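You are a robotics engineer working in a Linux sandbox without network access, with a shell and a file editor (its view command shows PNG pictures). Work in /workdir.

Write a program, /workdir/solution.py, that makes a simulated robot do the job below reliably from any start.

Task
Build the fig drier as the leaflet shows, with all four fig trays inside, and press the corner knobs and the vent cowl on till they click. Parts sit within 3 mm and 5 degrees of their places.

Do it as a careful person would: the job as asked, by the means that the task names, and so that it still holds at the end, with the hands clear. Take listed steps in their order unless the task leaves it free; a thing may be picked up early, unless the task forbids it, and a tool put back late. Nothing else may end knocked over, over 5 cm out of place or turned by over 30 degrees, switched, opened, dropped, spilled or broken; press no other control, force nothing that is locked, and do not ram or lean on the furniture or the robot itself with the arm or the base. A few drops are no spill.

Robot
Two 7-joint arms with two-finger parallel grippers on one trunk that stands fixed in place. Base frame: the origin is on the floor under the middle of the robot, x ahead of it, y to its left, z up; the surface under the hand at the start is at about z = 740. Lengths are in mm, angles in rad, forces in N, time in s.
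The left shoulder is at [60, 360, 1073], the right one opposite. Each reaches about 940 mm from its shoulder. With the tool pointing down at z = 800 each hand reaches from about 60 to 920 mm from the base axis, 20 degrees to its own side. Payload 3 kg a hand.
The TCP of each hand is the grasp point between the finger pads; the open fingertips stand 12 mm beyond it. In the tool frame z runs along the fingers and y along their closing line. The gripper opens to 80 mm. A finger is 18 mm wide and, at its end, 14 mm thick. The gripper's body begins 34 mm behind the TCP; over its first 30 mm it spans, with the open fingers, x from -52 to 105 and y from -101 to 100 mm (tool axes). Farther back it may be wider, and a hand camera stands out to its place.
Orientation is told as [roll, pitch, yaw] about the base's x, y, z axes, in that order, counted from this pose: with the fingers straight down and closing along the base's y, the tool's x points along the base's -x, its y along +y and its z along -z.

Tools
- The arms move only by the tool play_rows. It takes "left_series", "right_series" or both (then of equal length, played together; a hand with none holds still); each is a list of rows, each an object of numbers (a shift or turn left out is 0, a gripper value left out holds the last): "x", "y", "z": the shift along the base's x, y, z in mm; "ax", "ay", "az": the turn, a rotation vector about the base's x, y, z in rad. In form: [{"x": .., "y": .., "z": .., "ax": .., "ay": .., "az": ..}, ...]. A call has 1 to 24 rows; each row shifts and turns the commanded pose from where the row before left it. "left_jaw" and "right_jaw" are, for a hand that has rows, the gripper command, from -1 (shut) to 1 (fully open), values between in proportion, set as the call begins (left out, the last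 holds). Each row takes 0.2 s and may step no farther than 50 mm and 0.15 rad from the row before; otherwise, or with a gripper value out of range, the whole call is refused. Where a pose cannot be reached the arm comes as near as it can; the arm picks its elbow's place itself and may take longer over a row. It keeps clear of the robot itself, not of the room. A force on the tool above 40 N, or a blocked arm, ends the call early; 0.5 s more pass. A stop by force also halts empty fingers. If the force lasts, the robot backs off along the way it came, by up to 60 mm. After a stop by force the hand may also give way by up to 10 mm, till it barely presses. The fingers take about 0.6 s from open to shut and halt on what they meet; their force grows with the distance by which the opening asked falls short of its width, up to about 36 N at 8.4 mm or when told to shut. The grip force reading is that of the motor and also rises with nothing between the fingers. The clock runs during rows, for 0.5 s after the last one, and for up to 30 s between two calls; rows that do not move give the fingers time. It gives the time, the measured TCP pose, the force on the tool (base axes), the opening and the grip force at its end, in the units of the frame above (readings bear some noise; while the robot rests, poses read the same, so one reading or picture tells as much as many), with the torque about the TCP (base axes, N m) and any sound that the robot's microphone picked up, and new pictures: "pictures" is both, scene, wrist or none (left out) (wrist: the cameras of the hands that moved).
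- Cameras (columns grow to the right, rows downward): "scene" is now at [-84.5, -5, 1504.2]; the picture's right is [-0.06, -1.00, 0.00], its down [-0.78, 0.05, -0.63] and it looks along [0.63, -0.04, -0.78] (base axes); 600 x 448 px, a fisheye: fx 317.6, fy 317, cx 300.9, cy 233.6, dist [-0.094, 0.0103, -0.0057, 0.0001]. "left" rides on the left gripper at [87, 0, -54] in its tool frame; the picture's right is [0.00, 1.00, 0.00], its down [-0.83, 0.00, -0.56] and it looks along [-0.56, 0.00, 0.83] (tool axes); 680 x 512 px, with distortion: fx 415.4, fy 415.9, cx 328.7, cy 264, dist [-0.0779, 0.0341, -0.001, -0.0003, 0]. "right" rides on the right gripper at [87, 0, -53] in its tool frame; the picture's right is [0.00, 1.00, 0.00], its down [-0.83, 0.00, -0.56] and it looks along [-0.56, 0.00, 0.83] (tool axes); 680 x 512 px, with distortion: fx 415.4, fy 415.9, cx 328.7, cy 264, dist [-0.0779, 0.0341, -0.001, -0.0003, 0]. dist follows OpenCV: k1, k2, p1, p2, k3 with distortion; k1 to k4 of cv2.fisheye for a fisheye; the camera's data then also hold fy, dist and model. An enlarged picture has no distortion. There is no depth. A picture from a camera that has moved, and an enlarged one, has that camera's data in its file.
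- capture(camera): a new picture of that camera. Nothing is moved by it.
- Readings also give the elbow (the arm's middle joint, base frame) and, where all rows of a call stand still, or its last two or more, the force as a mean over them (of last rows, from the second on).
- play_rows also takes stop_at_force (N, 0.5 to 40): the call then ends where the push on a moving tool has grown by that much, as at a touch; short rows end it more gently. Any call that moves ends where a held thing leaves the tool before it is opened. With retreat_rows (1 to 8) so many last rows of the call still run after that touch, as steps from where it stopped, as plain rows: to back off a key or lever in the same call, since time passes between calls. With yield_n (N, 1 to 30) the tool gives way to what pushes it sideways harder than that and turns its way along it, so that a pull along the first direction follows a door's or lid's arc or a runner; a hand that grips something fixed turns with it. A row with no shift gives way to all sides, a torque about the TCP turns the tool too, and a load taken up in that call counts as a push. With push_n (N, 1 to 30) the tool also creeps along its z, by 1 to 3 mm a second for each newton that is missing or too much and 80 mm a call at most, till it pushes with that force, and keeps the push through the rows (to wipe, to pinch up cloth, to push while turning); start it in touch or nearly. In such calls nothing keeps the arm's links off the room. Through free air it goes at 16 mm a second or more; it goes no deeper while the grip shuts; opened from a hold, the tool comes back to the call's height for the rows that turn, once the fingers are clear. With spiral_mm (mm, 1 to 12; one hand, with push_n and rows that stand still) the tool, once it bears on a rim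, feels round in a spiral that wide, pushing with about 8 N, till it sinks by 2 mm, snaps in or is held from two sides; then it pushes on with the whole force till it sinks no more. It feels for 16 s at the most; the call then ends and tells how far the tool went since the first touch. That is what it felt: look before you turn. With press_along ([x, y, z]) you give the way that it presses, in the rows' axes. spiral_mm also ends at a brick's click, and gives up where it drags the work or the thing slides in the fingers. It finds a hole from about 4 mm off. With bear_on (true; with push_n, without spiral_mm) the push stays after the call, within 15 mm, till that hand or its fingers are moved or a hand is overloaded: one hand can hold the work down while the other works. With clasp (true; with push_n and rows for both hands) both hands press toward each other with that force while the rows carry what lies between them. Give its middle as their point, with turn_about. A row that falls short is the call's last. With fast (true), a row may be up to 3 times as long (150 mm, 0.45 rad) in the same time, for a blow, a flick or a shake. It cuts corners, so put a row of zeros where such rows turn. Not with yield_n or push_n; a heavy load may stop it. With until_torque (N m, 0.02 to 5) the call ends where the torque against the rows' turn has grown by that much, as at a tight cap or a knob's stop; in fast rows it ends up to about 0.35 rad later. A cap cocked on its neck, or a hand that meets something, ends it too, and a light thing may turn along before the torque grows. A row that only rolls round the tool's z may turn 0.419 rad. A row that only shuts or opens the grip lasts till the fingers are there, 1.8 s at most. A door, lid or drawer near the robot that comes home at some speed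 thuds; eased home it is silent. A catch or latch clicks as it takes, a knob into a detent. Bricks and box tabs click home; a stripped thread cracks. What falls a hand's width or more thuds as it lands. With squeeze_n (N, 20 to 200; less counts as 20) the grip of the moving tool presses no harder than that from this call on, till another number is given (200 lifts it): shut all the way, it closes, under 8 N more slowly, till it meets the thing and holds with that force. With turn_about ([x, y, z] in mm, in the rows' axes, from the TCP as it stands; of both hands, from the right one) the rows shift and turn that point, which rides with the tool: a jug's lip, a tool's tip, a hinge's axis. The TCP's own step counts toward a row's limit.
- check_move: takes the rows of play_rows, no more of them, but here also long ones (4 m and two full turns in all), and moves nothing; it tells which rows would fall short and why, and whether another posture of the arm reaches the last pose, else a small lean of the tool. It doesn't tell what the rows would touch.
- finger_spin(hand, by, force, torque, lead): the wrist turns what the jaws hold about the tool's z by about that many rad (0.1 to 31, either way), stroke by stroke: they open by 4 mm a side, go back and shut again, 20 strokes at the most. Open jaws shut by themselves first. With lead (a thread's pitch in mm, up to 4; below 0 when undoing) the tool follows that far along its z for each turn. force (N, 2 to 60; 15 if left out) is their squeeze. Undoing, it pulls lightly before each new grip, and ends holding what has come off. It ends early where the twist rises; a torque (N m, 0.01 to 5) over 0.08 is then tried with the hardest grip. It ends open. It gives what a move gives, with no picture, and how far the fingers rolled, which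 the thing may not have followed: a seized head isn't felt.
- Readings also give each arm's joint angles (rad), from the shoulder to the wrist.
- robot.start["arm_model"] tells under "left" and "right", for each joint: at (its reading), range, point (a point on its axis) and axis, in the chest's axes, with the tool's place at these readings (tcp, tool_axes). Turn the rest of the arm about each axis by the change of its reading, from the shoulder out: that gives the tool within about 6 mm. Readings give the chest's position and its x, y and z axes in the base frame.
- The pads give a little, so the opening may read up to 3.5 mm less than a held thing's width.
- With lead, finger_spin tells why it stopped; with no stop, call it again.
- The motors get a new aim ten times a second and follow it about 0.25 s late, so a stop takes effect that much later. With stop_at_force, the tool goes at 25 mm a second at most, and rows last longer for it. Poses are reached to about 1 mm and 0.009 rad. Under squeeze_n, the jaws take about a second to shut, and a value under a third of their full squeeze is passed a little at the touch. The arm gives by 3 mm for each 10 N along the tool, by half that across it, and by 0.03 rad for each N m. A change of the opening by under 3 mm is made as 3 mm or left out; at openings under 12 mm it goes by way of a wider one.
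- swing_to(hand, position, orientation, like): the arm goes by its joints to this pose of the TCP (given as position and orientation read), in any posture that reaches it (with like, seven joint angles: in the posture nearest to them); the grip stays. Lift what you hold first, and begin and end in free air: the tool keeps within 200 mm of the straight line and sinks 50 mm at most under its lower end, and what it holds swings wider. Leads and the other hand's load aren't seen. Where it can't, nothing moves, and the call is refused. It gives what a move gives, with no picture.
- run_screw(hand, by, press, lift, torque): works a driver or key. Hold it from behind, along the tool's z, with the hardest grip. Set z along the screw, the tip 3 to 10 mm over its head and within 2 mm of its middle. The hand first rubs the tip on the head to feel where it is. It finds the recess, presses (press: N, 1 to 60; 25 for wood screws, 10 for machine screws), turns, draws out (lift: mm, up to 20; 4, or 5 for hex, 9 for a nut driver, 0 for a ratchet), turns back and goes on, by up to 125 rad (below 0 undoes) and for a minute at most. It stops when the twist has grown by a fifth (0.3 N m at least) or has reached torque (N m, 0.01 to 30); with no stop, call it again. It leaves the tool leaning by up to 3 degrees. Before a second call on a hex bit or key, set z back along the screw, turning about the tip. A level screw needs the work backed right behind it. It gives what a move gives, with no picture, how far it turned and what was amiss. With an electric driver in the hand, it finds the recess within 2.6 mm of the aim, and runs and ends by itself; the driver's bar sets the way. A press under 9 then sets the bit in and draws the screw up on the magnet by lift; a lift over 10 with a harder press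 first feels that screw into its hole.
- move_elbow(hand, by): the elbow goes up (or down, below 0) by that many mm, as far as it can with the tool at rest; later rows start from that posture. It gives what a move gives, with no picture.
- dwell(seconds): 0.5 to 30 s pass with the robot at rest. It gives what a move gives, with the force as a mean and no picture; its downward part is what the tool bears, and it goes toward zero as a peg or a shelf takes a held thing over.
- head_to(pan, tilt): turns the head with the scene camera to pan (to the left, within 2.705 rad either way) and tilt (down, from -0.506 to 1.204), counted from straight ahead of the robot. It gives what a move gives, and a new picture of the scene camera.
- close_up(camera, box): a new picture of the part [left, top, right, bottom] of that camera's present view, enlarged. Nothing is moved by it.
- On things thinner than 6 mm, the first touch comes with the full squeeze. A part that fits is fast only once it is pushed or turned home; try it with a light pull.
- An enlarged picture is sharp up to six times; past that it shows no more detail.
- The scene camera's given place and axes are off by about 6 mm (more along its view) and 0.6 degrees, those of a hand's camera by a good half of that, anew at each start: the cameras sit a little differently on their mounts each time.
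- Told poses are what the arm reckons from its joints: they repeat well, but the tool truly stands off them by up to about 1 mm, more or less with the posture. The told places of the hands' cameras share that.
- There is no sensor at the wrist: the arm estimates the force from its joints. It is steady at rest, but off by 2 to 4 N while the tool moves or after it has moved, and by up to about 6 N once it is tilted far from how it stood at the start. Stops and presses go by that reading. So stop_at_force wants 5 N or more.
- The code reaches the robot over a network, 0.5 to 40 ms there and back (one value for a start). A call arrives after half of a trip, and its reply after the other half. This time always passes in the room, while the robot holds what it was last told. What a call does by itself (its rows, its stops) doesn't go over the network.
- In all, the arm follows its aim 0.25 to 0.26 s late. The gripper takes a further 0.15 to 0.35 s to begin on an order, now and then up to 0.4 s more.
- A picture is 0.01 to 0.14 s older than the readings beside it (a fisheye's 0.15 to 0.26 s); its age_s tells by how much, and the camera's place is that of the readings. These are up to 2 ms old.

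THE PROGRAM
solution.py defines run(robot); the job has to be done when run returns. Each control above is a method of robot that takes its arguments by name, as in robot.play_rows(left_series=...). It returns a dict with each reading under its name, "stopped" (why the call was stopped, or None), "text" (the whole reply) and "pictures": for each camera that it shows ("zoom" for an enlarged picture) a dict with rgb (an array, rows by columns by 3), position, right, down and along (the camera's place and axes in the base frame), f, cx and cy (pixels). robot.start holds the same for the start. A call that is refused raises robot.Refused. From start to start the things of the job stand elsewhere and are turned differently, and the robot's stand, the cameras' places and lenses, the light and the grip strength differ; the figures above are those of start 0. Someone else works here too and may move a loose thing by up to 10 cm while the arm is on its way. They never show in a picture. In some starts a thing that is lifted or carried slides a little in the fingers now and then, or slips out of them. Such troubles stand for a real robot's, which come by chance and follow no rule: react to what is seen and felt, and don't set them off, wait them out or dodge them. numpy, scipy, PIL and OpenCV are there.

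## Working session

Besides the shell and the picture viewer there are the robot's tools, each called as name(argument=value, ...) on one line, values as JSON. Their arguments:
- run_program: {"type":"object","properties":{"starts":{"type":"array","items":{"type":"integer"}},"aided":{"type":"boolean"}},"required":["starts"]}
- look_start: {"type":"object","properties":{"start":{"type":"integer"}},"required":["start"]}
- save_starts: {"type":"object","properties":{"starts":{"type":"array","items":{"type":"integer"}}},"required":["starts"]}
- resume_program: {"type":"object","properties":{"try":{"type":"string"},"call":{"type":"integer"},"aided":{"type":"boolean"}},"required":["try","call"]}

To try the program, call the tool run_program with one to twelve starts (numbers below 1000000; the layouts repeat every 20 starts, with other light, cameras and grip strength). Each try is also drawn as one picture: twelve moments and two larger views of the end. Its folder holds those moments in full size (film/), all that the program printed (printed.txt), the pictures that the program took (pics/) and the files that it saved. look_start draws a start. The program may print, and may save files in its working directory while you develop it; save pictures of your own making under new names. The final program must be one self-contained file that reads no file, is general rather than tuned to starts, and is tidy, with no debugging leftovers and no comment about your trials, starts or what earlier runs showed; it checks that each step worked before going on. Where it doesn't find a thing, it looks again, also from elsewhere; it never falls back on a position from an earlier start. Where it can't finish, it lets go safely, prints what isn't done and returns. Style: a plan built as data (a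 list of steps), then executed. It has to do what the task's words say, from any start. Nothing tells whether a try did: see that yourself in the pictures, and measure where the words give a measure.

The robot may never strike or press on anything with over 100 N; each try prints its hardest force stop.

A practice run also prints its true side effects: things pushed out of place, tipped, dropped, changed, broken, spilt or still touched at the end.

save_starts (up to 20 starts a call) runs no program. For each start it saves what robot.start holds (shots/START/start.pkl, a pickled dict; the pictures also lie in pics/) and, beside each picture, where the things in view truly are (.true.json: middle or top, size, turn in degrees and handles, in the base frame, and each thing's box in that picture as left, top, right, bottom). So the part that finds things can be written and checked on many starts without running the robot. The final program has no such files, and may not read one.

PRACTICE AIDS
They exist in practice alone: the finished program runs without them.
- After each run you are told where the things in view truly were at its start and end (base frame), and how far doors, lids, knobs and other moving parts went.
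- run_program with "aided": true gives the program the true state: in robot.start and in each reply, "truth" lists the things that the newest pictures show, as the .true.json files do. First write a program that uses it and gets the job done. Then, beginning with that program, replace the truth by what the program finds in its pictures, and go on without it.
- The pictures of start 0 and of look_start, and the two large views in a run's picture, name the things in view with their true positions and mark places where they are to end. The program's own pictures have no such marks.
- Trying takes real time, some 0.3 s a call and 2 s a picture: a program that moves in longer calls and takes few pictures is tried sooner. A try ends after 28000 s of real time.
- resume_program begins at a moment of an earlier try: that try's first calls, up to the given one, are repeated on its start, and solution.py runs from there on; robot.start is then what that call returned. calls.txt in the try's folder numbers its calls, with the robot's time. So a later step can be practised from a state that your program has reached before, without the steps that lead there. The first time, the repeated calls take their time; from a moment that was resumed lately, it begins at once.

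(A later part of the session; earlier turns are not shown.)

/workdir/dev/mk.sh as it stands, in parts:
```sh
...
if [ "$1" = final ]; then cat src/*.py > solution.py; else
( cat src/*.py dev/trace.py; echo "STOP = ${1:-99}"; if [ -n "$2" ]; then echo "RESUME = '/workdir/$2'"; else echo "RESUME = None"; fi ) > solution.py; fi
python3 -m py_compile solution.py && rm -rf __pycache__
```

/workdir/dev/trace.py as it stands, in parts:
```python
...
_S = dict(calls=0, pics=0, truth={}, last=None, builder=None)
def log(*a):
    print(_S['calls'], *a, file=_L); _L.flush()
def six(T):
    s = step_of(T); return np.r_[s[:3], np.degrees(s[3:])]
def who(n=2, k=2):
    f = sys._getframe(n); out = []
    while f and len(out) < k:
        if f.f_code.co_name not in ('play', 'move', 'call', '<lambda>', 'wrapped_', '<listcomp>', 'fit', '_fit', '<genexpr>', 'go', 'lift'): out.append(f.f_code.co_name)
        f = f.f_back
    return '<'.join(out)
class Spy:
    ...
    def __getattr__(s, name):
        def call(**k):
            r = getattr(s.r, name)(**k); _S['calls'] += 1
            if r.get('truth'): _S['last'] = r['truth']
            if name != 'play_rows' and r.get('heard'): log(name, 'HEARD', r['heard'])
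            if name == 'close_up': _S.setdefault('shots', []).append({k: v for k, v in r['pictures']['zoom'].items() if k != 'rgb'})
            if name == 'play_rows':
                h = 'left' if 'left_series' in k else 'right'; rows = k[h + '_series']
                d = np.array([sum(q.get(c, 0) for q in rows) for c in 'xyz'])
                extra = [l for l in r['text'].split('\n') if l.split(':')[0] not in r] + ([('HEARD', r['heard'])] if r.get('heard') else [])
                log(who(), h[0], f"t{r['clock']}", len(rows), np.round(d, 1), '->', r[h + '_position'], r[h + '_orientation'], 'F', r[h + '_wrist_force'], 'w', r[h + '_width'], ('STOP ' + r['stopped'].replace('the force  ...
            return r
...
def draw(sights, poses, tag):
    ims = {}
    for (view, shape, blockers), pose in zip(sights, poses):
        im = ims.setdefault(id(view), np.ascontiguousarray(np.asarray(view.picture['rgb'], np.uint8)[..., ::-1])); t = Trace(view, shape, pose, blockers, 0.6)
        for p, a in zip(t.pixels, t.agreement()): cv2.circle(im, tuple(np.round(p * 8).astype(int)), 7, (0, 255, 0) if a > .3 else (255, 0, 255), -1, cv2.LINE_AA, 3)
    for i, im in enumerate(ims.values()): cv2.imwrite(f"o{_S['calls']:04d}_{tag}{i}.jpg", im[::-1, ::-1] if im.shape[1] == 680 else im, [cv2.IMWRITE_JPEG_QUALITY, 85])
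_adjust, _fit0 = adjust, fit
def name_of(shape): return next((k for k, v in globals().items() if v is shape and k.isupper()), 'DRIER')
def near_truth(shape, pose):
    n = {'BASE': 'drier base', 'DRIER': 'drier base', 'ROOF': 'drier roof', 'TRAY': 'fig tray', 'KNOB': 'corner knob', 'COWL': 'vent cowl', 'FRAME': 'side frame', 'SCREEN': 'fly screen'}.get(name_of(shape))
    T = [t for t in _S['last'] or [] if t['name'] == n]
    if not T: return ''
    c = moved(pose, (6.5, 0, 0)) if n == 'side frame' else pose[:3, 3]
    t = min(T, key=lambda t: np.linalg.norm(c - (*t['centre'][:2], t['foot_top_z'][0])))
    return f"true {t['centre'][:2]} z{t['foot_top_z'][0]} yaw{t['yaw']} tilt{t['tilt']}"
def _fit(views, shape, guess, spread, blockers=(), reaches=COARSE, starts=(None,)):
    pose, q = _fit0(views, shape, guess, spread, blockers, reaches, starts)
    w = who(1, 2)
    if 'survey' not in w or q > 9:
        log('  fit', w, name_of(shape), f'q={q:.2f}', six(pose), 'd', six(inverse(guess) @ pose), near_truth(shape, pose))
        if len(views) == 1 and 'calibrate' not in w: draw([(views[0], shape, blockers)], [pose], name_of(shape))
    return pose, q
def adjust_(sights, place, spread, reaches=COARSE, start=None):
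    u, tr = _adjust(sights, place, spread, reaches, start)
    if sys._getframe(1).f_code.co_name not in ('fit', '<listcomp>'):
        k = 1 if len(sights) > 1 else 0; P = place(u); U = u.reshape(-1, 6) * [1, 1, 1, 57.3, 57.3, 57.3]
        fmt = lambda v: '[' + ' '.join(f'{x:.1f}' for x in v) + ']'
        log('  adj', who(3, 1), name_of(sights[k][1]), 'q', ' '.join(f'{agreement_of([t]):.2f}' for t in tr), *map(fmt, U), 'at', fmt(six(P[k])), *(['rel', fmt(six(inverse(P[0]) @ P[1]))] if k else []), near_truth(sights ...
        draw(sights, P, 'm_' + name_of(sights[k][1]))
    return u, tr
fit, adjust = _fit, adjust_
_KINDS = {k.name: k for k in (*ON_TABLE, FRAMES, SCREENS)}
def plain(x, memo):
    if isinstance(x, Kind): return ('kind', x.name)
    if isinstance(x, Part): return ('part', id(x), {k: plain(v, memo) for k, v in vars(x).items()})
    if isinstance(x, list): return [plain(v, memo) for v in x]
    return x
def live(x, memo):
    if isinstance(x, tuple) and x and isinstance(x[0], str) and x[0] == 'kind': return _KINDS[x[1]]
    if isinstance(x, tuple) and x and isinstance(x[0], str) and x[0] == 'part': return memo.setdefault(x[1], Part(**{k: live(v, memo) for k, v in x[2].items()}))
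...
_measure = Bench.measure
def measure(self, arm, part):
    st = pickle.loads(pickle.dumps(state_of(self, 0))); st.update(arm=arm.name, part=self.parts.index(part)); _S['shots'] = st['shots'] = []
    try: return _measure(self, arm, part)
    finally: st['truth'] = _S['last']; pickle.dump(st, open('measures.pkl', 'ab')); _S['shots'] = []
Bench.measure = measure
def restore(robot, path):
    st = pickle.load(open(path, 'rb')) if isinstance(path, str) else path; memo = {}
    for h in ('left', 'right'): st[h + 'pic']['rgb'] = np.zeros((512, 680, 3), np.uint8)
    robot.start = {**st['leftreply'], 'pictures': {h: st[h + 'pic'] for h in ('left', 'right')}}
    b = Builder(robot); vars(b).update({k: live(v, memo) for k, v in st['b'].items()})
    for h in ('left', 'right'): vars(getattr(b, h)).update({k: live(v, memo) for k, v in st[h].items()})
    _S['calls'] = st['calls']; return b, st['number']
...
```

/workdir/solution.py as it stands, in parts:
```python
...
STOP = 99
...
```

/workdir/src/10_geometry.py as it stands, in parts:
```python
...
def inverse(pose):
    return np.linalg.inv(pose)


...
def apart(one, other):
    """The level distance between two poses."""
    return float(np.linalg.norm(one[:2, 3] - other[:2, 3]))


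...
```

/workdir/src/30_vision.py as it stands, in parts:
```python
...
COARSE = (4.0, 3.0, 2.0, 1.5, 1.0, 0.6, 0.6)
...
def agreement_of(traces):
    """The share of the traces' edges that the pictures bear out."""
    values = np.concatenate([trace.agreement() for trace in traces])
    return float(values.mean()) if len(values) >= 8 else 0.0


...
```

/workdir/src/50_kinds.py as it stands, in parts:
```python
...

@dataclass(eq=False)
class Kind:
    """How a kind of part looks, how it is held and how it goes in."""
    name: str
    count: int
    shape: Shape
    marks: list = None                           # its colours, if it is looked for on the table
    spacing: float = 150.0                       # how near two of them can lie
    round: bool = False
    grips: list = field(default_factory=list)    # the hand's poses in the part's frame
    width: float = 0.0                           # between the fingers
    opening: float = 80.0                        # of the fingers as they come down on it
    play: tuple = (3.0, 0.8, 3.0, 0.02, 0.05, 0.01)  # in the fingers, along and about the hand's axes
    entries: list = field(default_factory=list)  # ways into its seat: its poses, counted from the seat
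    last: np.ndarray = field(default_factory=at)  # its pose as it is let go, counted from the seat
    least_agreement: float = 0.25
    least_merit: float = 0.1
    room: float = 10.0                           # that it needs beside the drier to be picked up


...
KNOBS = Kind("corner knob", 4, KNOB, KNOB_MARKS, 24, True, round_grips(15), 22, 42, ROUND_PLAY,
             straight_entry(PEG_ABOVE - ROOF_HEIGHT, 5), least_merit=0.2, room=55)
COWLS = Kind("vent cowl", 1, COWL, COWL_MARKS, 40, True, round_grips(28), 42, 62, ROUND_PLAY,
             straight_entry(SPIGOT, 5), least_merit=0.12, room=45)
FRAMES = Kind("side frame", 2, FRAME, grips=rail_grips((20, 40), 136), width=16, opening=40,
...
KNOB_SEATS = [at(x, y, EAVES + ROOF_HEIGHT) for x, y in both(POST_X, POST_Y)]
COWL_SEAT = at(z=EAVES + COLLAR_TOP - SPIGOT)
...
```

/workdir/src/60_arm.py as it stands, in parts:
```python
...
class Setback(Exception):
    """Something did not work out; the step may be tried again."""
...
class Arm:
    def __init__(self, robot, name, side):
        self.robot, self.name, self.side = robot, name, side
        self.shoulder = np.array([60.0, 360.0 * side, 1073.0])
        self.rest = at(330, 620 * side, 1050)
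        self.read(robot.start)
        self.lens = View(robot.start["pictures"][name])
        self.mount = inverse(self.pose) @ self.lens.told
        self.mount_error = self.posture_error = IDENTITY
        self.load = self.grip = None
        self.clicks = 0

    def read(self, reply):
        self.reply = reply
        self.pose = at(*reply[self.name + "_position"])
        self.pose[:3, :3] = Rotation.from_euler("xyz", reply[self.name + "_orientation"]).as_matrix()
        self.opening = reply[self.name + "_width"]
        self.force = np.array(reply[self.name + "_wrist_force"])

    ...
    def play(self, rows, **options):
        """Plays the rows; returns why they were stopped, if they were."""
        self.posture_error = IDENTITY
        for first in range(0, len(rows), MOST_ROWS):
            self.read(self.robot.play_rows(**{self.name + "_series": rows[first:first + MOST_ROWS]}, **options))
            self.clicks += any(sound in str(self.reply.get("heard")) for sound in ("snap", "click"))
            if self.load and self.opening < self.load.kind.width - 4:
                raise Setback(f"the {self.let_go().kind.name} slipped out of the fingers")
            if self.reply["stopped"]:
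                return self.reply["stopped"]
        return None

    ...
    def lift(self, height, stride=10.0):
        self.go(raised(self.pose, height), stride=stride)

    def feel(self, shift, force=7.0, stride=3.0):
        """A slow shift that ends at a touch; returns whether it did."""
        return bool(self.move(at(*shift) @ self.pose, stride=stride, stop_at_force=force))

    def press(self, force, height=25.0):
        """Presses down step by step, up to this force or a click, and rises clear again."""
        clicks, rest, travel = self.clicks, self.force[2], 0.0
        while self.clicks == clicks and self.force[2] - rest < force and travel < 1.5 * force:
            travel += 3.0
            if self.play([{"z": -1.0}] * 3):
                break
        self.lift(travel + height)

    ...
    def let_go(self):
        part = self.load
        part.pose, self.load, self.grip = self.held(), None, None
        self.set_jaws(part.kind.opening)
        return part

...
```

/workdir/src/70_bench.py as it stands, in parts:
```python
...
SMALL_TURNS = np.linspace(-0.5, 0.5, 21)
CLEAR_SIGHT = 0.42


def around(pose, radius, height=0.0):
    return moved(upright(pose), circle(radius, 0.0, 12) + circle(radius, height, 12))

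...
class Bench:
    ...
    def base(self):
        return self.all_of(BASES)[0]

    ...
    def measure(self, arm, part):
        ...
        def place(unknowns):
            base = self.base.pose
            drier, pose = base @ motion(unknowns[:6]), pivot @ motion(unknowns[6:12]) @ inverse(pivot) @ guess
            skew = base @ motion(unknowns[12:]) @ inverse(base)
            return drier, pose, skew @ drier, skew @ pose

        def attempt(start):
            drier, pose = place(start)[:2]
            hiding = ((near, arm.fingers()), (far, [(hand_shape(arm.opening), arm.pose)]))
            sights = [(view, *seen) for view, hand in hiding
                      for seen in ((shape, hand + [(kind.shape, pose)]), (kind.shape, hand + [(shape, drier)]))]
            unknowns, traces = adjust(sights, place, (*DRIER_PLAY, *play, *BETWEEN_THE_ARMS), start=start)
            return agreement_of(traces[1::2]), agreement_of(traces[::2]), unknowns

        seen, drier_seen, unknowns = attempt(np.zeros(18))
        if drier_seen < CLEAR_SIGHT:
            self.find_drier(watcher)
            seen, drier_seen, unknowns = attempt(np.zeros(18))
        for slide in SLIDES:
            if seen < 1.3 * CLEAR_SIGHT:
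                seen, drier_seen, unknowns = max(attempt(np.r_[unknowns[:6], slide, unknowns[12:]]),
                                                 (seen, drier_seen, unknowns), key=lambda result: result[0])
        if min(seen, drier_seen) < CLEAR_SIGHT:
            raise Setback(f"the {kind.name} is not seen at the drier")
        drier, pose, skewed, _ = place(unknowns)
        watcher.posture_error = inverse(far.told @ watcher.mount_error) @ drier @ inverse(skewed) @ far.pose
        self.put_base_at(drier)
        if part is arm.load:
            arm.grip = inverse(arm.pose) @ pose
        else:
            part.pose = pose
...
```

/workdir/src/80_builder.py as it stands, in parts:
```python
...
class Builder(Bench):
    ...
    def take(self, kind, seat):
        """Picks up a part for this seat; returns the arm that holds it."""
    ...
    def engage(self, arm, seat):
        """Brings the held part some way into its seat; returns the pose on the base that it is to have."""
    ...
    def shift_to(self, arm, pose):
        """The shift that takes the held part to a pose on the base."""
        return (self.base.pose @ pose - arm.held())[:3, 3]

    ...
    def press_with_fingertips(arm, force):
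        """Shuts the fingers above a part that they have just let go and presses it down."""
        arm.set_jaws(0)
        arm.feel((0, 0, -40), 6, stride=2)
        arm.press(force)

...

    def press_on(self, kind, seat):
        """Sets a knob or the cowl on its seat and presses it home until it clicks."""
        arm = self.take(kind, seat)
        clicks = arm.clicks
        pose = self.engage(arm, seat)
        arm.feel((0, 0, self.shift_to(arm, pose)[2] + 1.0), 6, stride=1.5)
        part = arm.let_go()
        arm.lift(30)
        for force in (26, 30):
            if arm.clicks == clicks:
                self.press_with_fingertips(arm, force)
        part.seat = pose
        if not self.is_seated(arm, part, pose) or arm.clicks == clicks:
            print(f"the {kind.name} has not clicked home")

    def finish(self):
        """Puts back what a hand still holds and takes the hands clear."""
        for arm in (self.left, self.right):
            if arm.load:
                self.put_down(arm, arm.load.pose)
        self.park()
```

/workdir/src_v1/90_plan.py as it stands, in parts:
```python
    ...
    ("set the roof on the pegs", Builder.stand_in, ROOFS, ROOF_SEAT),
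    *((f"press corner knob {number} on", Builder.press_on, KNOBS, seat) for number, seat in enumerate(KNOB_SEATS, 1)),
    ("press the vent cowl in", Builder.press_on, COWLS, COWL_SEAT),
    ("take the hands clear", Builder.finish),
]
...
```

View /workdir/pics/m.png

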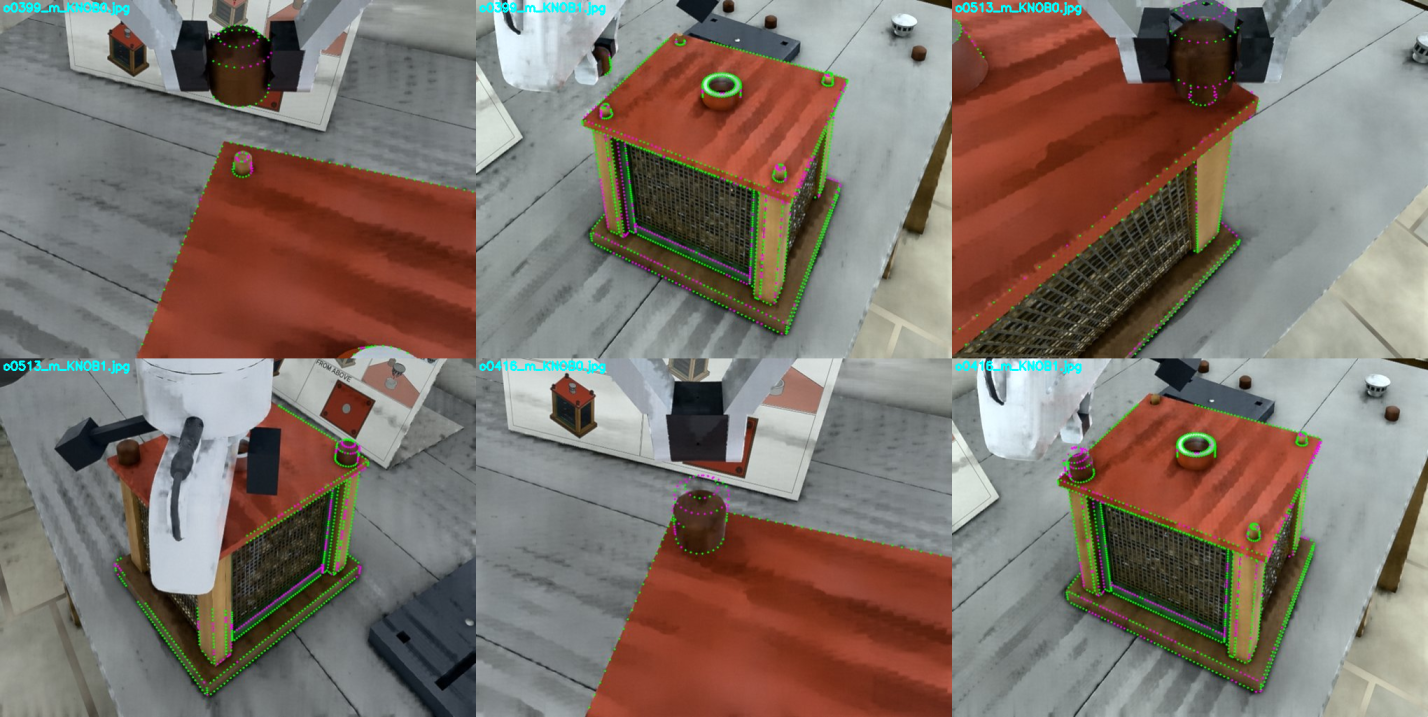

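```bash
cd /workdir && python3 - <<'EOF'
p='src/60_arm.py'; s=open(p).read()
s=s.replace("        self.clicks = 0\n","        self.clicked = False\n")
s=s.replace('''self.clicks += any(sound in''','''self.clicked |= any(sound in''')
s=s.replace('''        clicks, rest, travel = self.clicks, self.force[2], 0.0
        while self.clicks == clicks and self.force[2]''','''        self.clicked, rest, travel = False, self.force[2], 0.0
        while not self.clicked and self.force[2]''')
open(p,'w').write(s)
p='src/80_builder.py'; s=open(p).read()
old=s[s.index('    def press_on(self'):s.index('    def finish(self')]
s=s.replace(old,'''    def set_on(self, kind, seat):
        """Sets a knob on its peg or the cowl in its collar."""
        arm = self.take(kind, seat)
        arm.clicked = False
        pose = self.engage(arm, seat)
        arm.feel((0, 0, self.shift_to(arm, pose)[2] + 1.0), 6, stride=1.5)
        arm.let_go().seat = pose
        arm.lift(30)

    def press_home(self, seat):
        """Presses what has just been set on this seat until it clicks."""
        arm = min((self.left, self.right), key=lambda arm: apart(arm.pose, self.base.pose @ seat))
        if not arm.clicked:
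            self.press_with_fingertips(arm, 28)
        if not arm.clicked:
            raise Setback("no click was heard")

''')
open(p,'w').write(s)
p='src/90_plan.py'; s=open(p).read()
old=s[s.index('    *((f"press corner knob'):s.index('    ("take the hands clear"')]
s=s.replace(old,'''    *(step for number, seat in enumerate(KNOB_SEATS, 1)
      for step in ((f"set corner knob {number} on its peg", Builder.set_on, KNOBS, seat),
                   (f"press corner knob {number} home", Builder.press_home, seat))),
    ("set the vent cowl in its collar", Builder.set_on, COWLS, COWL_SEAT),
    ("press the vent cowl home", Builder.press_home, COWL_SEAT),
''')
open(p,'w').write(s)
p='src/50_kinds.py'; s=open(p).read()
s=s.replace('''    least_agreement: float = 0.25
''','''    clear_sight: float = CLEAR_SIGHT             # the least agreement in a hand's camera
    least_agreement: float = 0.25                # and in a search
''')
s=s.replace('''@dataclass(eq=False)
class Kind:''','''CLEAR_SIGHT = 0.42


@dataclass(eq=False)
class Kind:''').replace('kit\n\n\nCLEAR','kit\n\nCLEAR')
s=s.replace("least_merit=0.2, room=55)","clear_sight=0.3, least_merit=0.2, room=55)")
s=s.replace("least_merit=0.12, room=45)","clear_sight=0.3, least_merit=0.12, room=45)")
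open(p,'w').write(s)
p='src/70_bench.py'; s=open(p).read()
s=s.replace("CLEAR_SIGHT = 0.42\n","")
s=s.replace('''            if seen < 1.3 * CLEAR_SIGHT:
                seen, drier_seen, unknowns = max(attempt(np.r_[unknowns[:6], slide, unknowns[12:]]),
                                                 (seen, drier_seen, unknowns), key=lambda result: result[0])
        if min(seen, drier_seen) < CLEAR_SIGHT:''','''            if seen < 1.3 * kind.clear_sight:
                other = attempt(np.r_[unknowns[:6], slide, unknowns[12:]])
                seen, drier_seen, unknowns = other if other[0] > seen + 0.04 else (seen, drier_seen, unknowns)
        if seen < kind.clear_sight or drier_seen < CLEAR_SIGHT:''')
open(p,'w').write(s)

p='dev/trace.py'; s=open(p).read()
old=s[s.index('def adjust_('):s.index('fit, adjust = _fit')]
s=s.replace(old,'''fmt = lambda v: '[' + ' '.join(f'{x:.1f}' for x in v) + ']'
def report(w, sights, place, u, tr, n=1):
    k = 1 if len(sights) > 1 else 0; P = place(u); U = u.reshape(-1, 6) * [1, 1, 1, 57.3, 57.3, 57.3]
    log('  adj', w, name_of(sights[k][1]), f'n{n} q', ' '.join(f'{agreement_of([t]):.2f}' for t in tr), *map(fmt, U[:2]), 'at', fmt(six(P[k])), *(['rel', fmt(six(inverse(P[0]) @ P[1]))] if k else []), near_truth(sights[k][1], P[k]))
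    draw(sights, P, 'm_' + name_of(sights[k][1]))
def adjust_(sights, place, spread, reaches=COARSE, start=None):
    u, tr = _adjust(sights, place, spread, reaches, start)
    w = sys._getframe(1).f_code.co_name
    if w == 'attempt':
        P = place(u); _S.setdefault('attempts', []).append((sights, lambda u, P=P: P, u, tr))
    elif w not in ('fit', '<listcomp>'): report(who(2, 1), sights, place, u, tr)
    return u, tr
''')
s=s.replace('''    try: return _measure(self, arm, part)
    finally: st['truth']''','''    _S['attempts'] = A = []; out = None; w = who(2, 1)
    try:
        out = _measure(self, arm, part); return out
    finally:
        if A:
            key = (lambda a: -agreement_of(a[3][1::2])) if out is None else (lambda a: np.abs(inverse(a[1](0)[0]) @ a[1](0)[1] - out).sum())
            report(w, *min(A, key=key), n=len(A))
        st['truth']''')
s=s.replace("log('  fit', w, name_of(shape), f'q={q:.2f}', six(pose), 'd', six(inverse(guess) @ pose), near_truth(shape, pose))","log('  fit', w, name_of(shape), f'q={q:.2f}', fmt(six(pose)), 'd', fmt(six(inverse(guess) @ pose)), near_truth(shape, pose))")
s=s.replace("r['stopped'].replace('the force on the tool changed by as much as was asked', 'touch')[:90]","('touch ' + r['stopped'][11:17] if 'as much as was asked' in r['stopped'] else r['stopped'][:200])")
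s=s.replace("    for h in ('left', 'right'): vars(getattr(b, h)).update(","    for h in ('left', 'right'): st[h].pop('clicks', 0); vars(getattr(b, h)).update(")
open(p,'w').write(s)
EOF
sed -n 1,12p src/50_kinds.py; dev/mk.sh 99; cat > dev/sum.sh <<'EOF'
#!/bin/bash
# sum.sh runprefix : one line per run plus setbacks
for d in /workdir/runs/$1*; do echo "== $(basename $d) $(grep '=====' $d/log.txt | tail -1)"; grep -E '!!!|STOP stopped|HEARD' $d/log.txt | grep -v "'snap')\]" | sed -E 's/^([0-9]+ [^ ]+) .*(STOP|HEARD)/\1 \2/' | cut -c1-${W:-200} | head -${N:-12}; done
EOF
chmod +x dev/sum.sh
```

```text
# ---------------------------------------------------------------- the parts of the kit

CLEAR_SIGHT = 0.42


@dataclass(eq=False)
class Kind:
    """How a kind of part looks, how it is held and how it goes in."""
    name: str
    count: int
    shape: Shape
    marks: list = None                           # its colours, if it is looked for on the table
```

run_program(starts=[0,1,2,3,4,5,6,7], aided=true)

```text
start 0: the program ran to its end; ended at 995 s after 695 calls; force stops 0; side effects: none; picture: runs/015_start0/film.png
truly, at the start (base frame, mm): drier base middle [759.0, -65.0, 749.0], turned 7.0 degrees; side frame middle [835.0, -236.0, 835.0], turned 90.0 degrees; side frame middle [835.0, -384.0, 835.0], turned -90.0 degrees; fly screen middle [835.0, -280.0, 815.0], turned 0.0 degrees; fly screen middle [835.0, -330.0, 815.0], turned 0.0 degrees; fig tray middle [616.0, 154.0, 749.0], turned -85.0 degrees; fig tray middle [615.0, 377.0, 749.0], turned 173.0 degrees; fig tray middle [798.0, 152.0, 749.0], turned 106.0 degrees; fig tray middle [828.0, 343.0, 749.0], turned -160.0 degrees; drier roof middle [623.0, -284.0, 752.0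], turned -89.0 degrees; corner knob middle [552.0, -106.0, 750.0], turned -34.0 degrees; corner knob middle [921.0, -467.0, 750.0], turned 43.0 degrees; corner knob middle [580.0, -500.0, 750.0], turned 2.0 degrees; corner knob middle [827.0, -459.0, 750.0], turned 3.0 degrees; vent cowl middle [624.0, -561.0, 758.0], turned 54.0 degrees
truly, at the end (base frame, mm): drier base middle [701.0, -64.0, 749.0], turned 6.0 degrees; side frame middle [625.0, -73.0, 831.0], turned -174.0 degrees; side frame middle [778.0, -55.0, 831.0], turned 6.0 degrees; fly screen middle [709.0, -131.0, 828.0], turned 7.0 degrees; fly screen middle [694.0, 3.0, 828.0], turned 6.0 degrees; fig tray middle [703.0, -64.0, 783.0], turned 7.0 degrees; fig tray middle [702.0, -65.0, 847.0], turned -174.0 degrees; fig tray middle [700.0, -65.0, 879.0], turned 6.0 degrees; fig tray middle [701.0, -65.0, 815.0], turned -174.0 degrees; drier roof middle [702.0, -63.0, 912.0], turned 7.0 degrees; corner knob middle [777.0, 13.0, 918.0], turned -82.0 degrees; corner knob middle [640.0, -70.0, 918.0], turned 55.0 degrees; corner knob middle [792.0, -122.0, 918.0], turned 46.0 degrees; corner knob middle [611.0, -6.0, 918.0], turned 81.0 degrees; vent cowl middle [624.0, -561.0, 758.0], turned 54.0 degrees
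set corner knob 4 on its peg: no corner knob was found
set corner knob 4 on its peg: no corner knob was found
set corner knob 4 on its peg: no corner knob was found
set corner knob 4 on its peg: no corner knob was found
FAILED at 20 set corner knob 4 on its peg

start 1: the program ran to its end; ended at 659 s after 505 calls; force stops 0; side effects: none; picture: runs/015_start1/film.png
truly, at the start (base frame, mm): drier base middle [789.0, -79.0, 749.0], turned 0.0 degrees; side frame middle [835.0, -236.0, 835.0], turned 90.0 degrees; side frame middle [835.0, -384.0, 835.0], turned -90.0 degrees; fly screen middle [835.0, -280.0, 815.0], turned 0.0 degrees; fly screen middle [835.0, -330.0, 815.0], turned 0.0 degrees; fig tray middle [590.0, 69.0, 749.0], turned 94.0 degrees; fig tray middle [630.0, 380.0, 749.0], turned -122.0 degrees; fig tray middle [811.0, 141.0, 749.0], turned 10.0 degrees; fig tray middle [862.0, 328.0, 749.0], turned -92.0 degrees; drier roof middle [630.0, -297.0, 752.0], turned -94.0 degrees; corner knob middle [564.0, -451.0, 750.0], turned 67.0 degrees; corner knob middle [747.0, -469.0, 750.0], turned 98.0 degrees; corner knob middle [698.0, -445.0, 750.0], turned 11.0 degrees; vent cowl middle [661.0, -514.0, 758.0], turned 132.0 degrees
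truly, at the end (base frame, mm): drier base middle [688.0, -78.0, 749.0], turned 0.0 degrees; side frame middle [610.0, -79.0, 831.0], turned -180.0 degrees; side frame middle [765.0, -77.0, 831.0], turned 0.0 degrees; fly screen middle [687.0, -11.0, 828.0], turned 1.0 degrees; fly screen middle [688.0, -145.0, 828.0], turned 0.0 degrees; fig tray middle [686.0, -80.0, 783.0], turned 0.0 degrees; fig tray middle [686.0, -80.0, 847.0], turned -180.0 degrees; fig tray middle [686.0, -80.0, 815.0], turned 0.0 degrees; fig tray middle [686.0, -80.0, 879.0], turned -180.0 degrees; drier roof middle [687.0, -79.0, 912.0], turned 1.0 degrees; corner knob middle [604.0, -147.0, 918.0], turned 70.0 degrees; corner knob middle [771.0, -145.0, 918.0], turned 88.0 degrees; corner knob middle [603.0, -11.0, 918.0], turned 142.0 degrees; corner knob middle [771.0, -9.0, 918.0], turned 57.0 degrees; vent cowl middle [687.0, -79.0, 932.0], turned -178.0 degrees
built

start 2: the program ran to its end; ended at 421 s after 317 calls; force stops 0; side effects: none; picture: runs/015_start2/film.png
truly, at the start (base frame, mm): drier base middle [748.0, -75.0, 749.0], turned 2.0 degrees; side frame middle [835.0, -236.0, 835.0], turned 90.0 degrees; side frame middle [835.0, -384.0, 835.0], turned -90.0 degrees; fly screen middle [835.0, -280.0, 815.0], turned 0.0 degrees; fly screen middle [835.0, -330.0, 815.0], turned 0.0 degrees; fig tray middle [606.0, 149.0, 749.0], turned 96.0 degrees; fig tray middle [649.0, 458.0, 749.0], turned 0.0 degrees; fig tray middle [834.0, 125.0, 749.0], turned -86.0 degrees; fig tray middle [824.0, 348.0, 749.0], turned 23.0 degrees; drier roof middle [641.0, -288.0, 752.0], turned -89.0 degrees; corner knob middle [564.0, -513.0, 750.0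], turned -105.0 degrees; corner knob middle [523.0, -193.0, 750.0], turned -57.0 degrees; corner knob middle [799.0, -498.0, 750.0], turned 96.0 degrees; corner knob middle [556.0, -430.0, 750.0], turned 45.0 degrees; vent cowl middle [800.0, -574.0, 758.0], turned -63.0 degrees
truly, at the end (base frame, mm): drier base middle [706.0, -75.0, 749.0], turned 2.0 degrees; side frame middle [629.0, -78.0, 831.0], turned -178.0 degrees; side frame middle [784.0, -72.0, 831.0], turned 2.0 degrees; fly screen middle [704.0, -7.0, 828.0], turned 2.0 degrees; fig tray middle [706.0, -76.0, 783.0], turned -178.0 degrees; fig tray middle [707.0, -75.0, 847.0], turned 2.0 degrees; fig tray middle [705.0, -78.0, 879.0], turned -178.0 degrees; fig tray middle [706.0, -77.0, 815.0], turned 2.0 degrees; drier roof middle [707.0, -74.0, 912.0], turned 2.0 degrees; corner knob middle [564.0, -513.0, 750.0], turned -105.0 degrees; corner knob middle [523.0, -193.0, 750.0], turned -57.0 degrees; corner knob middle [556.0, -430.0, 750.0], turned 45.0 degrees; vent cowl middle [800.0, -574.0, 758.0], turned -63.0 degrees; leaflet middle [1053.0, 189.0, 873.0], turned -84.0 degrees
set corner knob 1 on its peg: no corner knob can be reached
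set corner knob 1 on its peg: no corner knob can be reached
set corner knob 1 on its peg: no corner knob can be reached
set corner knob 1 on its peg: no corner knob can be reached
FAILED at 14 set corner knob 1 on its peg

start 3: the program ran to its end; ended at 639 s after 472 calls; force stops 0; side effects: none; picture: runs/015_start3/film.png
truly, at the start (base frame, mm): drier base middle [716.0, -26.0, 749.0], turned 179.0 degrees; side frame middle [835.0, -186.0, 835.0], turned 90.0 degrees; side frame middle [835.0, -334.0, 835.0], turned -90.0 degrees; fly screen middle [835.0, -230.0, 815.0], turned 0.0 degrees; fly screen middle [835.0, -280.0, 815.0], turned 0.0 degrees; fig tray middle [636.0, 225.0, 749.0], turned -14.0 degrees; fig tray middle [634.0, 460.0, 749.0], turned -5.0 degrees; fig tray middle [827.0, 243.0, 749.0], turned 134.0 degrees; fig tray middle [823.0, 440.0, 749.0], turned 22.0 degrees; drier roof middle [634.0, -235.0, 752.0], turned -90.0 degrees; corner knob middle [552.0, -378.0, 750.0], turned -145.0 degrees; corner knob middle [741.0, -146.0, 750.0], turned 92.0 degrees; corner knob middle [524.0, -274.0, 750.0], turned 78.0 degrees; corner knob middle [728.0, -485.0, 750.0], turned -159.0 degrees; vent cowl middle [647.0, -441.0, 758.0], turned -91.0 degrees
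truly, at the end (base frame, mm): drier base middle [625.0, 24.0, 749.0], turned 179.0 degrees; side frame middle [547.0, 25.0, 831.0], turned 179.0 degrees; side frame middle [702.0, 22.0, 831.0], turned -1.0 degrees; fly screen middle [626.0, 91.0, 828.0], turned -1.0 degrees; fly screen middle [623.0, -44.0, 828.0], turned -1.0 degrees; fig tray middle [624.0, 22.0, 783.0], turned -1.0 degrees; fig tray middle [624.0, 21.0, 815.0], turned -1.0 degrees; fig tray middle [626.0, 22.0, 879.0], turned -1.0 degrees; fig tray middle [626.0, 21.0, 847.0], turned -1.0 degrees; drier roof middle [625.0, 24.0, 912.0], turned -1.0 degrees; corner knob middle [543.0, 93.0, 918.0], turned -102.0 degrees; corner knob middle [710.0, 90.0, 918.0], turned 151.0 degrees; corner knob middle [707.0, -46.0, 918.0], turned 102.0 degrees; corner knob middle [539.0, -43.0, 918.0], turned -114.0 degrees; vent cowl middle [625.0, 24.0, 932.0], turned -60.0 degrees
built

start 4: the program ran to its end; ended at 685 s after 430 calls; force stops 0; side effects: none; picture: runs/015_start4/film.png
truly, at the start (base frame, mm): drier base middle [813.0, -26.0, 749.0], turned -87.0 degrees; side frame middle [835.0, -236.0, 835.0], turned 90.0 degrees; side frame middle [835.0, -384.0, 835.0], turned -90.0 degrees; fly screen middle [835.0, -280.0, 815.0], turned 0.0 degrees; fly screen middle [835.0, -330.0, 815.0], turned 0.0 degrees; fig tray middle [656.0, 210.0, 749.0], turned 3.0 degrees; fig tray middle [614.0, 392.0, 749.0], turned 163.0 degrees; fig tray middle [836.0, 195.0, 749.0], turned 25.0 degrees; fig tray middle [829.0, 401.0, 749.0], turned 58.0 degrees; drier roof middle [616.0, -285.0, 752.0], turned -89.0 degrees; corner knob middle [887.0, -523.0, 750.0],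 turned -66.0 degrees; corner knob middle [673.0, -149.0, 750.0], turned 38.0 degrees; corner knob middle [746.0, -478.0, 750.0], turned -140.0 degrees; corner knob middle [731.0, -583.0, 750.0], turned 13.0 degrees; vent cowl middle [601.0, -443.0, 758.0], turned 9.0 degrees
truly, at the end (base frame, mm): drier base middle [673.0, -48.0, 749.0], turned -92.0 degrees; side frame middle [676.0, 29.0, 831.0], turned 88.0 degrees; side frame middle [670.0, -125.0, 831.0], turned -92.0 degrees; fly screen middle [740.0, -51.0, 828.0], turned 88.0 degrees; fly screen middle [835.0, -330.0, 815.0], turned 0.0 degrees; fig tray middle [656.0, 210.0, 749.0], turned 3.0 degrees; fig tray middle [614.0, 392.0, 749.0], turned 163.0 degrees; fig tray middle [836.0, 195.0, 749.0], turned 25.0 degrees; fig tray middle [829.0, 401.0, 749.0], turned 58.0 degrees; drier roof middle [616.0, -285.0, 752.0], turned -89.0 degrees; corner knob middle [678.0, -443.0, 750.0], turned -11.0 degrees; corner knob middle [746.0, -478.0, 750.0], turned -140.0 degrees; corner knob middle [731.0, -583.0, 750.0], turned 13.0 degrees; vent cowl middle [601.0, -443.0, 758.0], turned 9.0 degrees
peg side frame 1 into the base: the side frame slipped out of the fingers
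peg side frame 1 into the base: no side frame could be taken
slide the back screen down: the fly screen does not sit in its place
slide the back screen down: the fly screen does not sit in its place
slide the back screen down: the fly screen does not sit in its place
slide the back screen down: the fly screen does not sit in its place
FAILED at 7 slide the back screen down

start 5: the program ran to its end; ended at 972 s after 559 calls; force stops 0; side effects: none; picture: runs/015_start5/film.png
truly, at the start (base frame, mm): drier base middle [709.0, 5.0, 749.0], turned -95.0 degrees; side frame middle [835.0, -186.0, 835.0], turned 90.0 degrees; side frame middle [835.0, -334.0, 835.0], turned -90.0 degrees; fly screen middle [835.0, -230.0, 815.0], turned 0.0 degrees; fly screen middle [835.0, -280.0, 815.0], turned 0.0 degrees; fig tray middle [643.0, 236.0, 749.0], turned -83.0 degrees; fig tray middle [632.0, 434.0, 749.0], turned 146.0 degrees; fig tray middle [818.0, 231.0, 749.0], turned -103.0 degrees; fig tray middle [834.0, 445.0, 749.0], turned 106.0 degrees; drier roof middle [618.0, -231.0, 752.0], turned -91.0 degrees; corner knob middle [567.0, 34.0, 750.0], turned 42.0 degrees; corner knob middle [605.0, -439.0, 750.0], turned -177.0 degrees; corner knob middle [747.0, -421.0, 750.0], turned 39.0 degrees; corner knob middle [804.0, -476.0, 750.0], turned 35.0 degrees; vent cowl middle [659.0, -384.0, 758.0], turned 81.0 degrees
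truly, at the end (base frame, mm): drier base middle [659.0, 9.0, 749.0], turned -90.0 degrees; side frame middle [659.0, 86.0, 831.0], turned 90.0 degrees; side frame middle [660.0, -68.0, 831.0], turned -90.0 degrees; fly screen middle [836.0, -161.0, 766.0], turned -5.0 degrees; fly screen middle [726.0, 9.0, 828.0], turned 90.0 degrees; fig tray middle [660.0, 8.0, 783.0], turned -90.0 degrees; fig tray middle [661.0, 9.0, 815.0], turned 90.0 degrees; fig tray middle [661.0, 10.0, 847.0], turned -90.0 degrees; fig tray middle [661.0, 8.0, 879.0], turned 90.0 degrees; drier roof middle [618.0, -231.0, 752.0], turned -91.0 degrees; corner knob middle [563.0, -379.0, 750.0], turned -22.0 degrees; corner knob middle [605.0, -439.0, 750.0], turned -177.0 degrees; corner knob middle [747.0, -421.0, 750.0], turned 39.0 degrees; corner knob middle [804.0, -476.0, 750.0], turned 35.0 degrees; vent cowl middle [659.0, -384.0, 758.0], turned 81.0 degrees
slide fig tray 4 in: the fig tray slipped out of the fingers
slide the front screen down: the fly screen slipped out of the fingers
slide the front screen down: no fly screen could be taken
slide the front screen down: no fly screen could be taken
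slide the front screen down: no fly screen could be taken
FAILED at 12 slide the front screen down

start 6: the program ran to its end; ended at 720 s after 534 calls; force stops 0; side effects: none; picture: runs/015_start6/film.png
truly, at the start (base frame, mm): drier base middle [651.0, 92.0, 749.0], turned -89.0 degrees; side frame middle [835.0, -86.0, 835.0], turned 90.0 degrees; side frame middle [835.0, -234.0, 835.0], turned -90.0 degrees; fly screen middle [835.0, -130.0, 815.0], turned 0.0 degrees; fly screen middle [835.0, -180.0, 815.0], turned 0.0 degrees; fig tray middle [649.0, 317.0, 749.0], turned 6.0 degrees; fig tray middle [609.0, 487.0, 749.0], turned 23.0 degrees; fig tray middle [842.0, 302.0, 749.0], turned -176.0 degrees; fig tray middle [835.0, 526.0, 749.0], turned 67.0 degrees; drier roof middle [634.0, -135.0, 752.0], turned -90.0 degrees; corner knob middle [698.0, -496.0, 750.0], turned 59.0 degrees; corner knob middle [614.0, -334.0, 750.0], turned 144.0 degrees; corner knob middle [540.0, -302.0, 750.0], turned 66.0 degrees; corner knob middle [619.0, -287.0, 750.0], turned 139.0 degrees; vent cowl middle [859.0, -329.0, 758.0], turned 156.0 degrees
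truly, at the end (base frame, mm): drier base middle [601.0, 96.0, 749.0], turned -87.0 degrees; side frame middle [604.0, 19.0, 831.0], turned -87.0 degrees; side frame middle [596.0, 173.0, 831.0], turned 93.0 degrees; fly screen middle [533.0, 93.0, 828.0], turned 93.0 degrees; fly screen middle [667.0, 100.0, 828.0], turned 93.0 degrees; fig tray middle [601.0, 96.0, 815.0], turned 93.0 degrees; fig tray middle [601.0, 96.0, 783.0], turned -87.0 degrees; fig tray middle [601.0, 97.0, 879.0], turned -87.0 degrees; fig tray middle [602.0, 98.0, 847.0], turned 93.0 degrees; drier roof middle [599.0, 96.0, 912.0], turned -87.0 degrees; corner knob middle [673.0, 16.0, 918.0], turned 111.0 degrees; corner knob middle [537.0, 9.0, 918.0], turned 173.0 degrees; corner knob middle [528.0, 176.0, 918.0], turned 109.0 degrees; corner knob middle [663.0, 184.0, 918.0], turned 179.0 degrees; vent cowl middle [599.0, 96.0, 932.0], turned -160.0 degrees
slide the back screen down: the fly screen is not where it was
built

start 7: the program ran to its end; ended at 676 s after 493 calls; force stops 0; side effects: drier knob is still touched; picture: runs/015_start7/film.png
truly, at the start (base frame, mm): drier base middle [786.0, 49.0, 749.0], turned 172.0 degrees; side frame middle [835.0, -136.0, 835.0], turned 90.0 degrees; side frame middle [835.0, -284.0, 835.0], turned -90.0 degrees; fly screen middle [835.0, -180.0, 815.0], turned 0.0 degrees; fly screen middle [835.0, -230.0, 815.0], turned 0.0 degrees; fig tray middle [615.0, 251.0, 749.0], turned -99.0 degrees; fig tray middle [638.0, 439.0, 749.0], turned -3.0 degrees; fig tray middle [814.0, 263.0, 749.0], turned -118.0 degrees; fig tray middle [810.0, 507.0, 749.0], turned -88.0 degrees; drier roof middle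 [632.0, -196.0, 752.0], turned -82.0 degrees; corner knob middle [723.0, -344.0, 750.0], turned 140.0 degrees; corner knob middle [581.0, -344.0, 750.0], turned 85.0 degrees; corner knob middle [827.0, -350.0, 750.0], turned 79.0 degrees; corner knob middle [628.0, -368.0, 750.0], turned -177.0 degrees; vent cowl middle [674.0, -454.0, 758.0], turned 56.0 degrees
truly, at the end (base frame, mm): drier base middle [659.0, 29.0, 749.0], turned 171.0 degrees; side frame middle [583.0, 42.0, 831.0], turned 171.0 degrees; side frame middle [736.0, 17.0, 831.0], turned -9.0 degrees; fly screen middle [671.0, 95.0, 828.0], turned -9.0 degrees; fly screen middle [649.0, -37.0, 828.0], turned -9.0 degrees; fig tray middle [660.0, 29.0, 847.0], turned -9.0 degrees; fig tray middle [658.0, 28.0, 783.0], turned -9.0 degrees; fig tray middle [659.0, 27.0, 815.0], turned 171.0 degrees; fig tray middle [659.0, 28.0, 879.0], turned 171.0 degrees; drier roof middle [660.0, 30.0, 912.0], turned -9.0 degrees; corner knob middle [752.0, 83.0, 943.0], turned 106.0 degrees; corner knob middle [756.0, 82.0, 963.0], turned 83.0 degrees; vent cowl middle [674.0, -454.0, 758.0], turned 56.0 degrees; leaflet middle [1043.0, 244.0, 873.0], turned -88.0 degrees
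slide fig tray 1 in: the fig tray slipped out of the fingers
set corner knob 1 on its peg: the corner knob slipped out of the fingers
set corner knob 1 on its peg: the corner knob is not where it was
set corner knob 1 on its peg: the corner knob is not where it was
set corner knob 1 on its peg: the corner knob does not go in
FAILED at 14 set corner knob 1 on its peg
```

```bash
cd /workdir && N=30 W=260 dev/sum.sh 015
```

```text
== 015_start0 440 ===== 20 set corner knob 4 on its peg 566s
522 !!! set corner knob 4 on its peg: no corner knob was found
554 !!! set corner knob 4 on its peg: no corner knob was found
663 !!! set corner knob 4 on its peg: no corner knob was found
695 !!! set corner knob 4 on its peg: no corner knob was found
695 !!! FAILED at 20 set corner knob 4 on its peg
== 015_start1 503 ===== 24 take the hands clear 654s
505 !!! built
== 015_start2 317 ===== 14 set corner knob 1 on its peg 431s
317 !!! set corner knob 1 on its peg: no corner knob can be reached
317 !!! set corner knob 1 on its peg: no corner knob can be reached
317 !!! set corner knob 1 on its peg: no corner knob can be reached
317 !!! set corner knob 1 on its peg: no corner knob can be reached
317 !!! FAILED at 14 set corner knob 1 on its peg
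== 015_start3 470 ===== 24 take the hands clear 614s
472 !!! built
== 015_start4 288 ===== 7 slide the back screen down 461s
107 settle<engage STOP stopped in row 1 (right hand): the held thing left the tool; the commanded pose is now the measured one 
108 !!! peg side frame 1 into the base: the side frame slipped out of the fingers
180 !!! peg side frame 1 into the base: no side frame could be taken
323 !!! slide the back screen down: the fly screen does not sit in its place
357 !!! slide the back screen down: the fly screen does not sit in its place
390 !!! slide the back screen down: the fly screen does not sit in its place
430 !!! slide the back screen down: the fly screen does not sit in its place
430 !!! FAILED at 7 slide the back screen down
== 015_start5 332 ===== 12 slide the front screen down 434s
290 pick<take STOP stopped in row 3 (left hand): the held thing left the tool; the commanded pose is now the measured one 
291 !!! slide fig tray 4 in: the fig tray slipped out of the fingers
343 travel<line_up STOP stopped in row 3 (right hand): the held thing left the tool; the commanded pose is now the measured one 
344 !!! slide the front screen down: the fly screen slipped out of the fingers
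415 !!! slide the front screen down: no fly screen could be taken
487 !!! slide the front screen down: no fly screen could be taken
559 !!! slide the front screen down: no fly screen could be taken
559 !!! FAILED at 12 slide the front screen down
== 015_start6 532 ===== 24 take the hands clear 691s
132 !!! slide the back screen down: the fly screen is not where it was
534 !!! built
== 015_start7 354 ===== 14 set corner knob 1 on its peg 487s
165 pick<take STOP stopped in row 3 (left hand): the held thing left the tool; the commanded pose is now the measured one 
166 !!! slide fig tray 1 in: the fig tray slipped out of the fingers
364 travel<put_down HEARD', 'thud')]
365 !!! set corner knob 1 on its peg: the corner knob slipped out of the fingers
378 !!! set corner knob 1 on its peg: the corner knob is not where it was
382 !!! set corner knob 1 on its peg: the corner knob is not where it was
493 !!! set corner knob 1 on its peg: the corner knob does not go in
493 !!! FAILED at 14 set corner knob 1 on its peg
```

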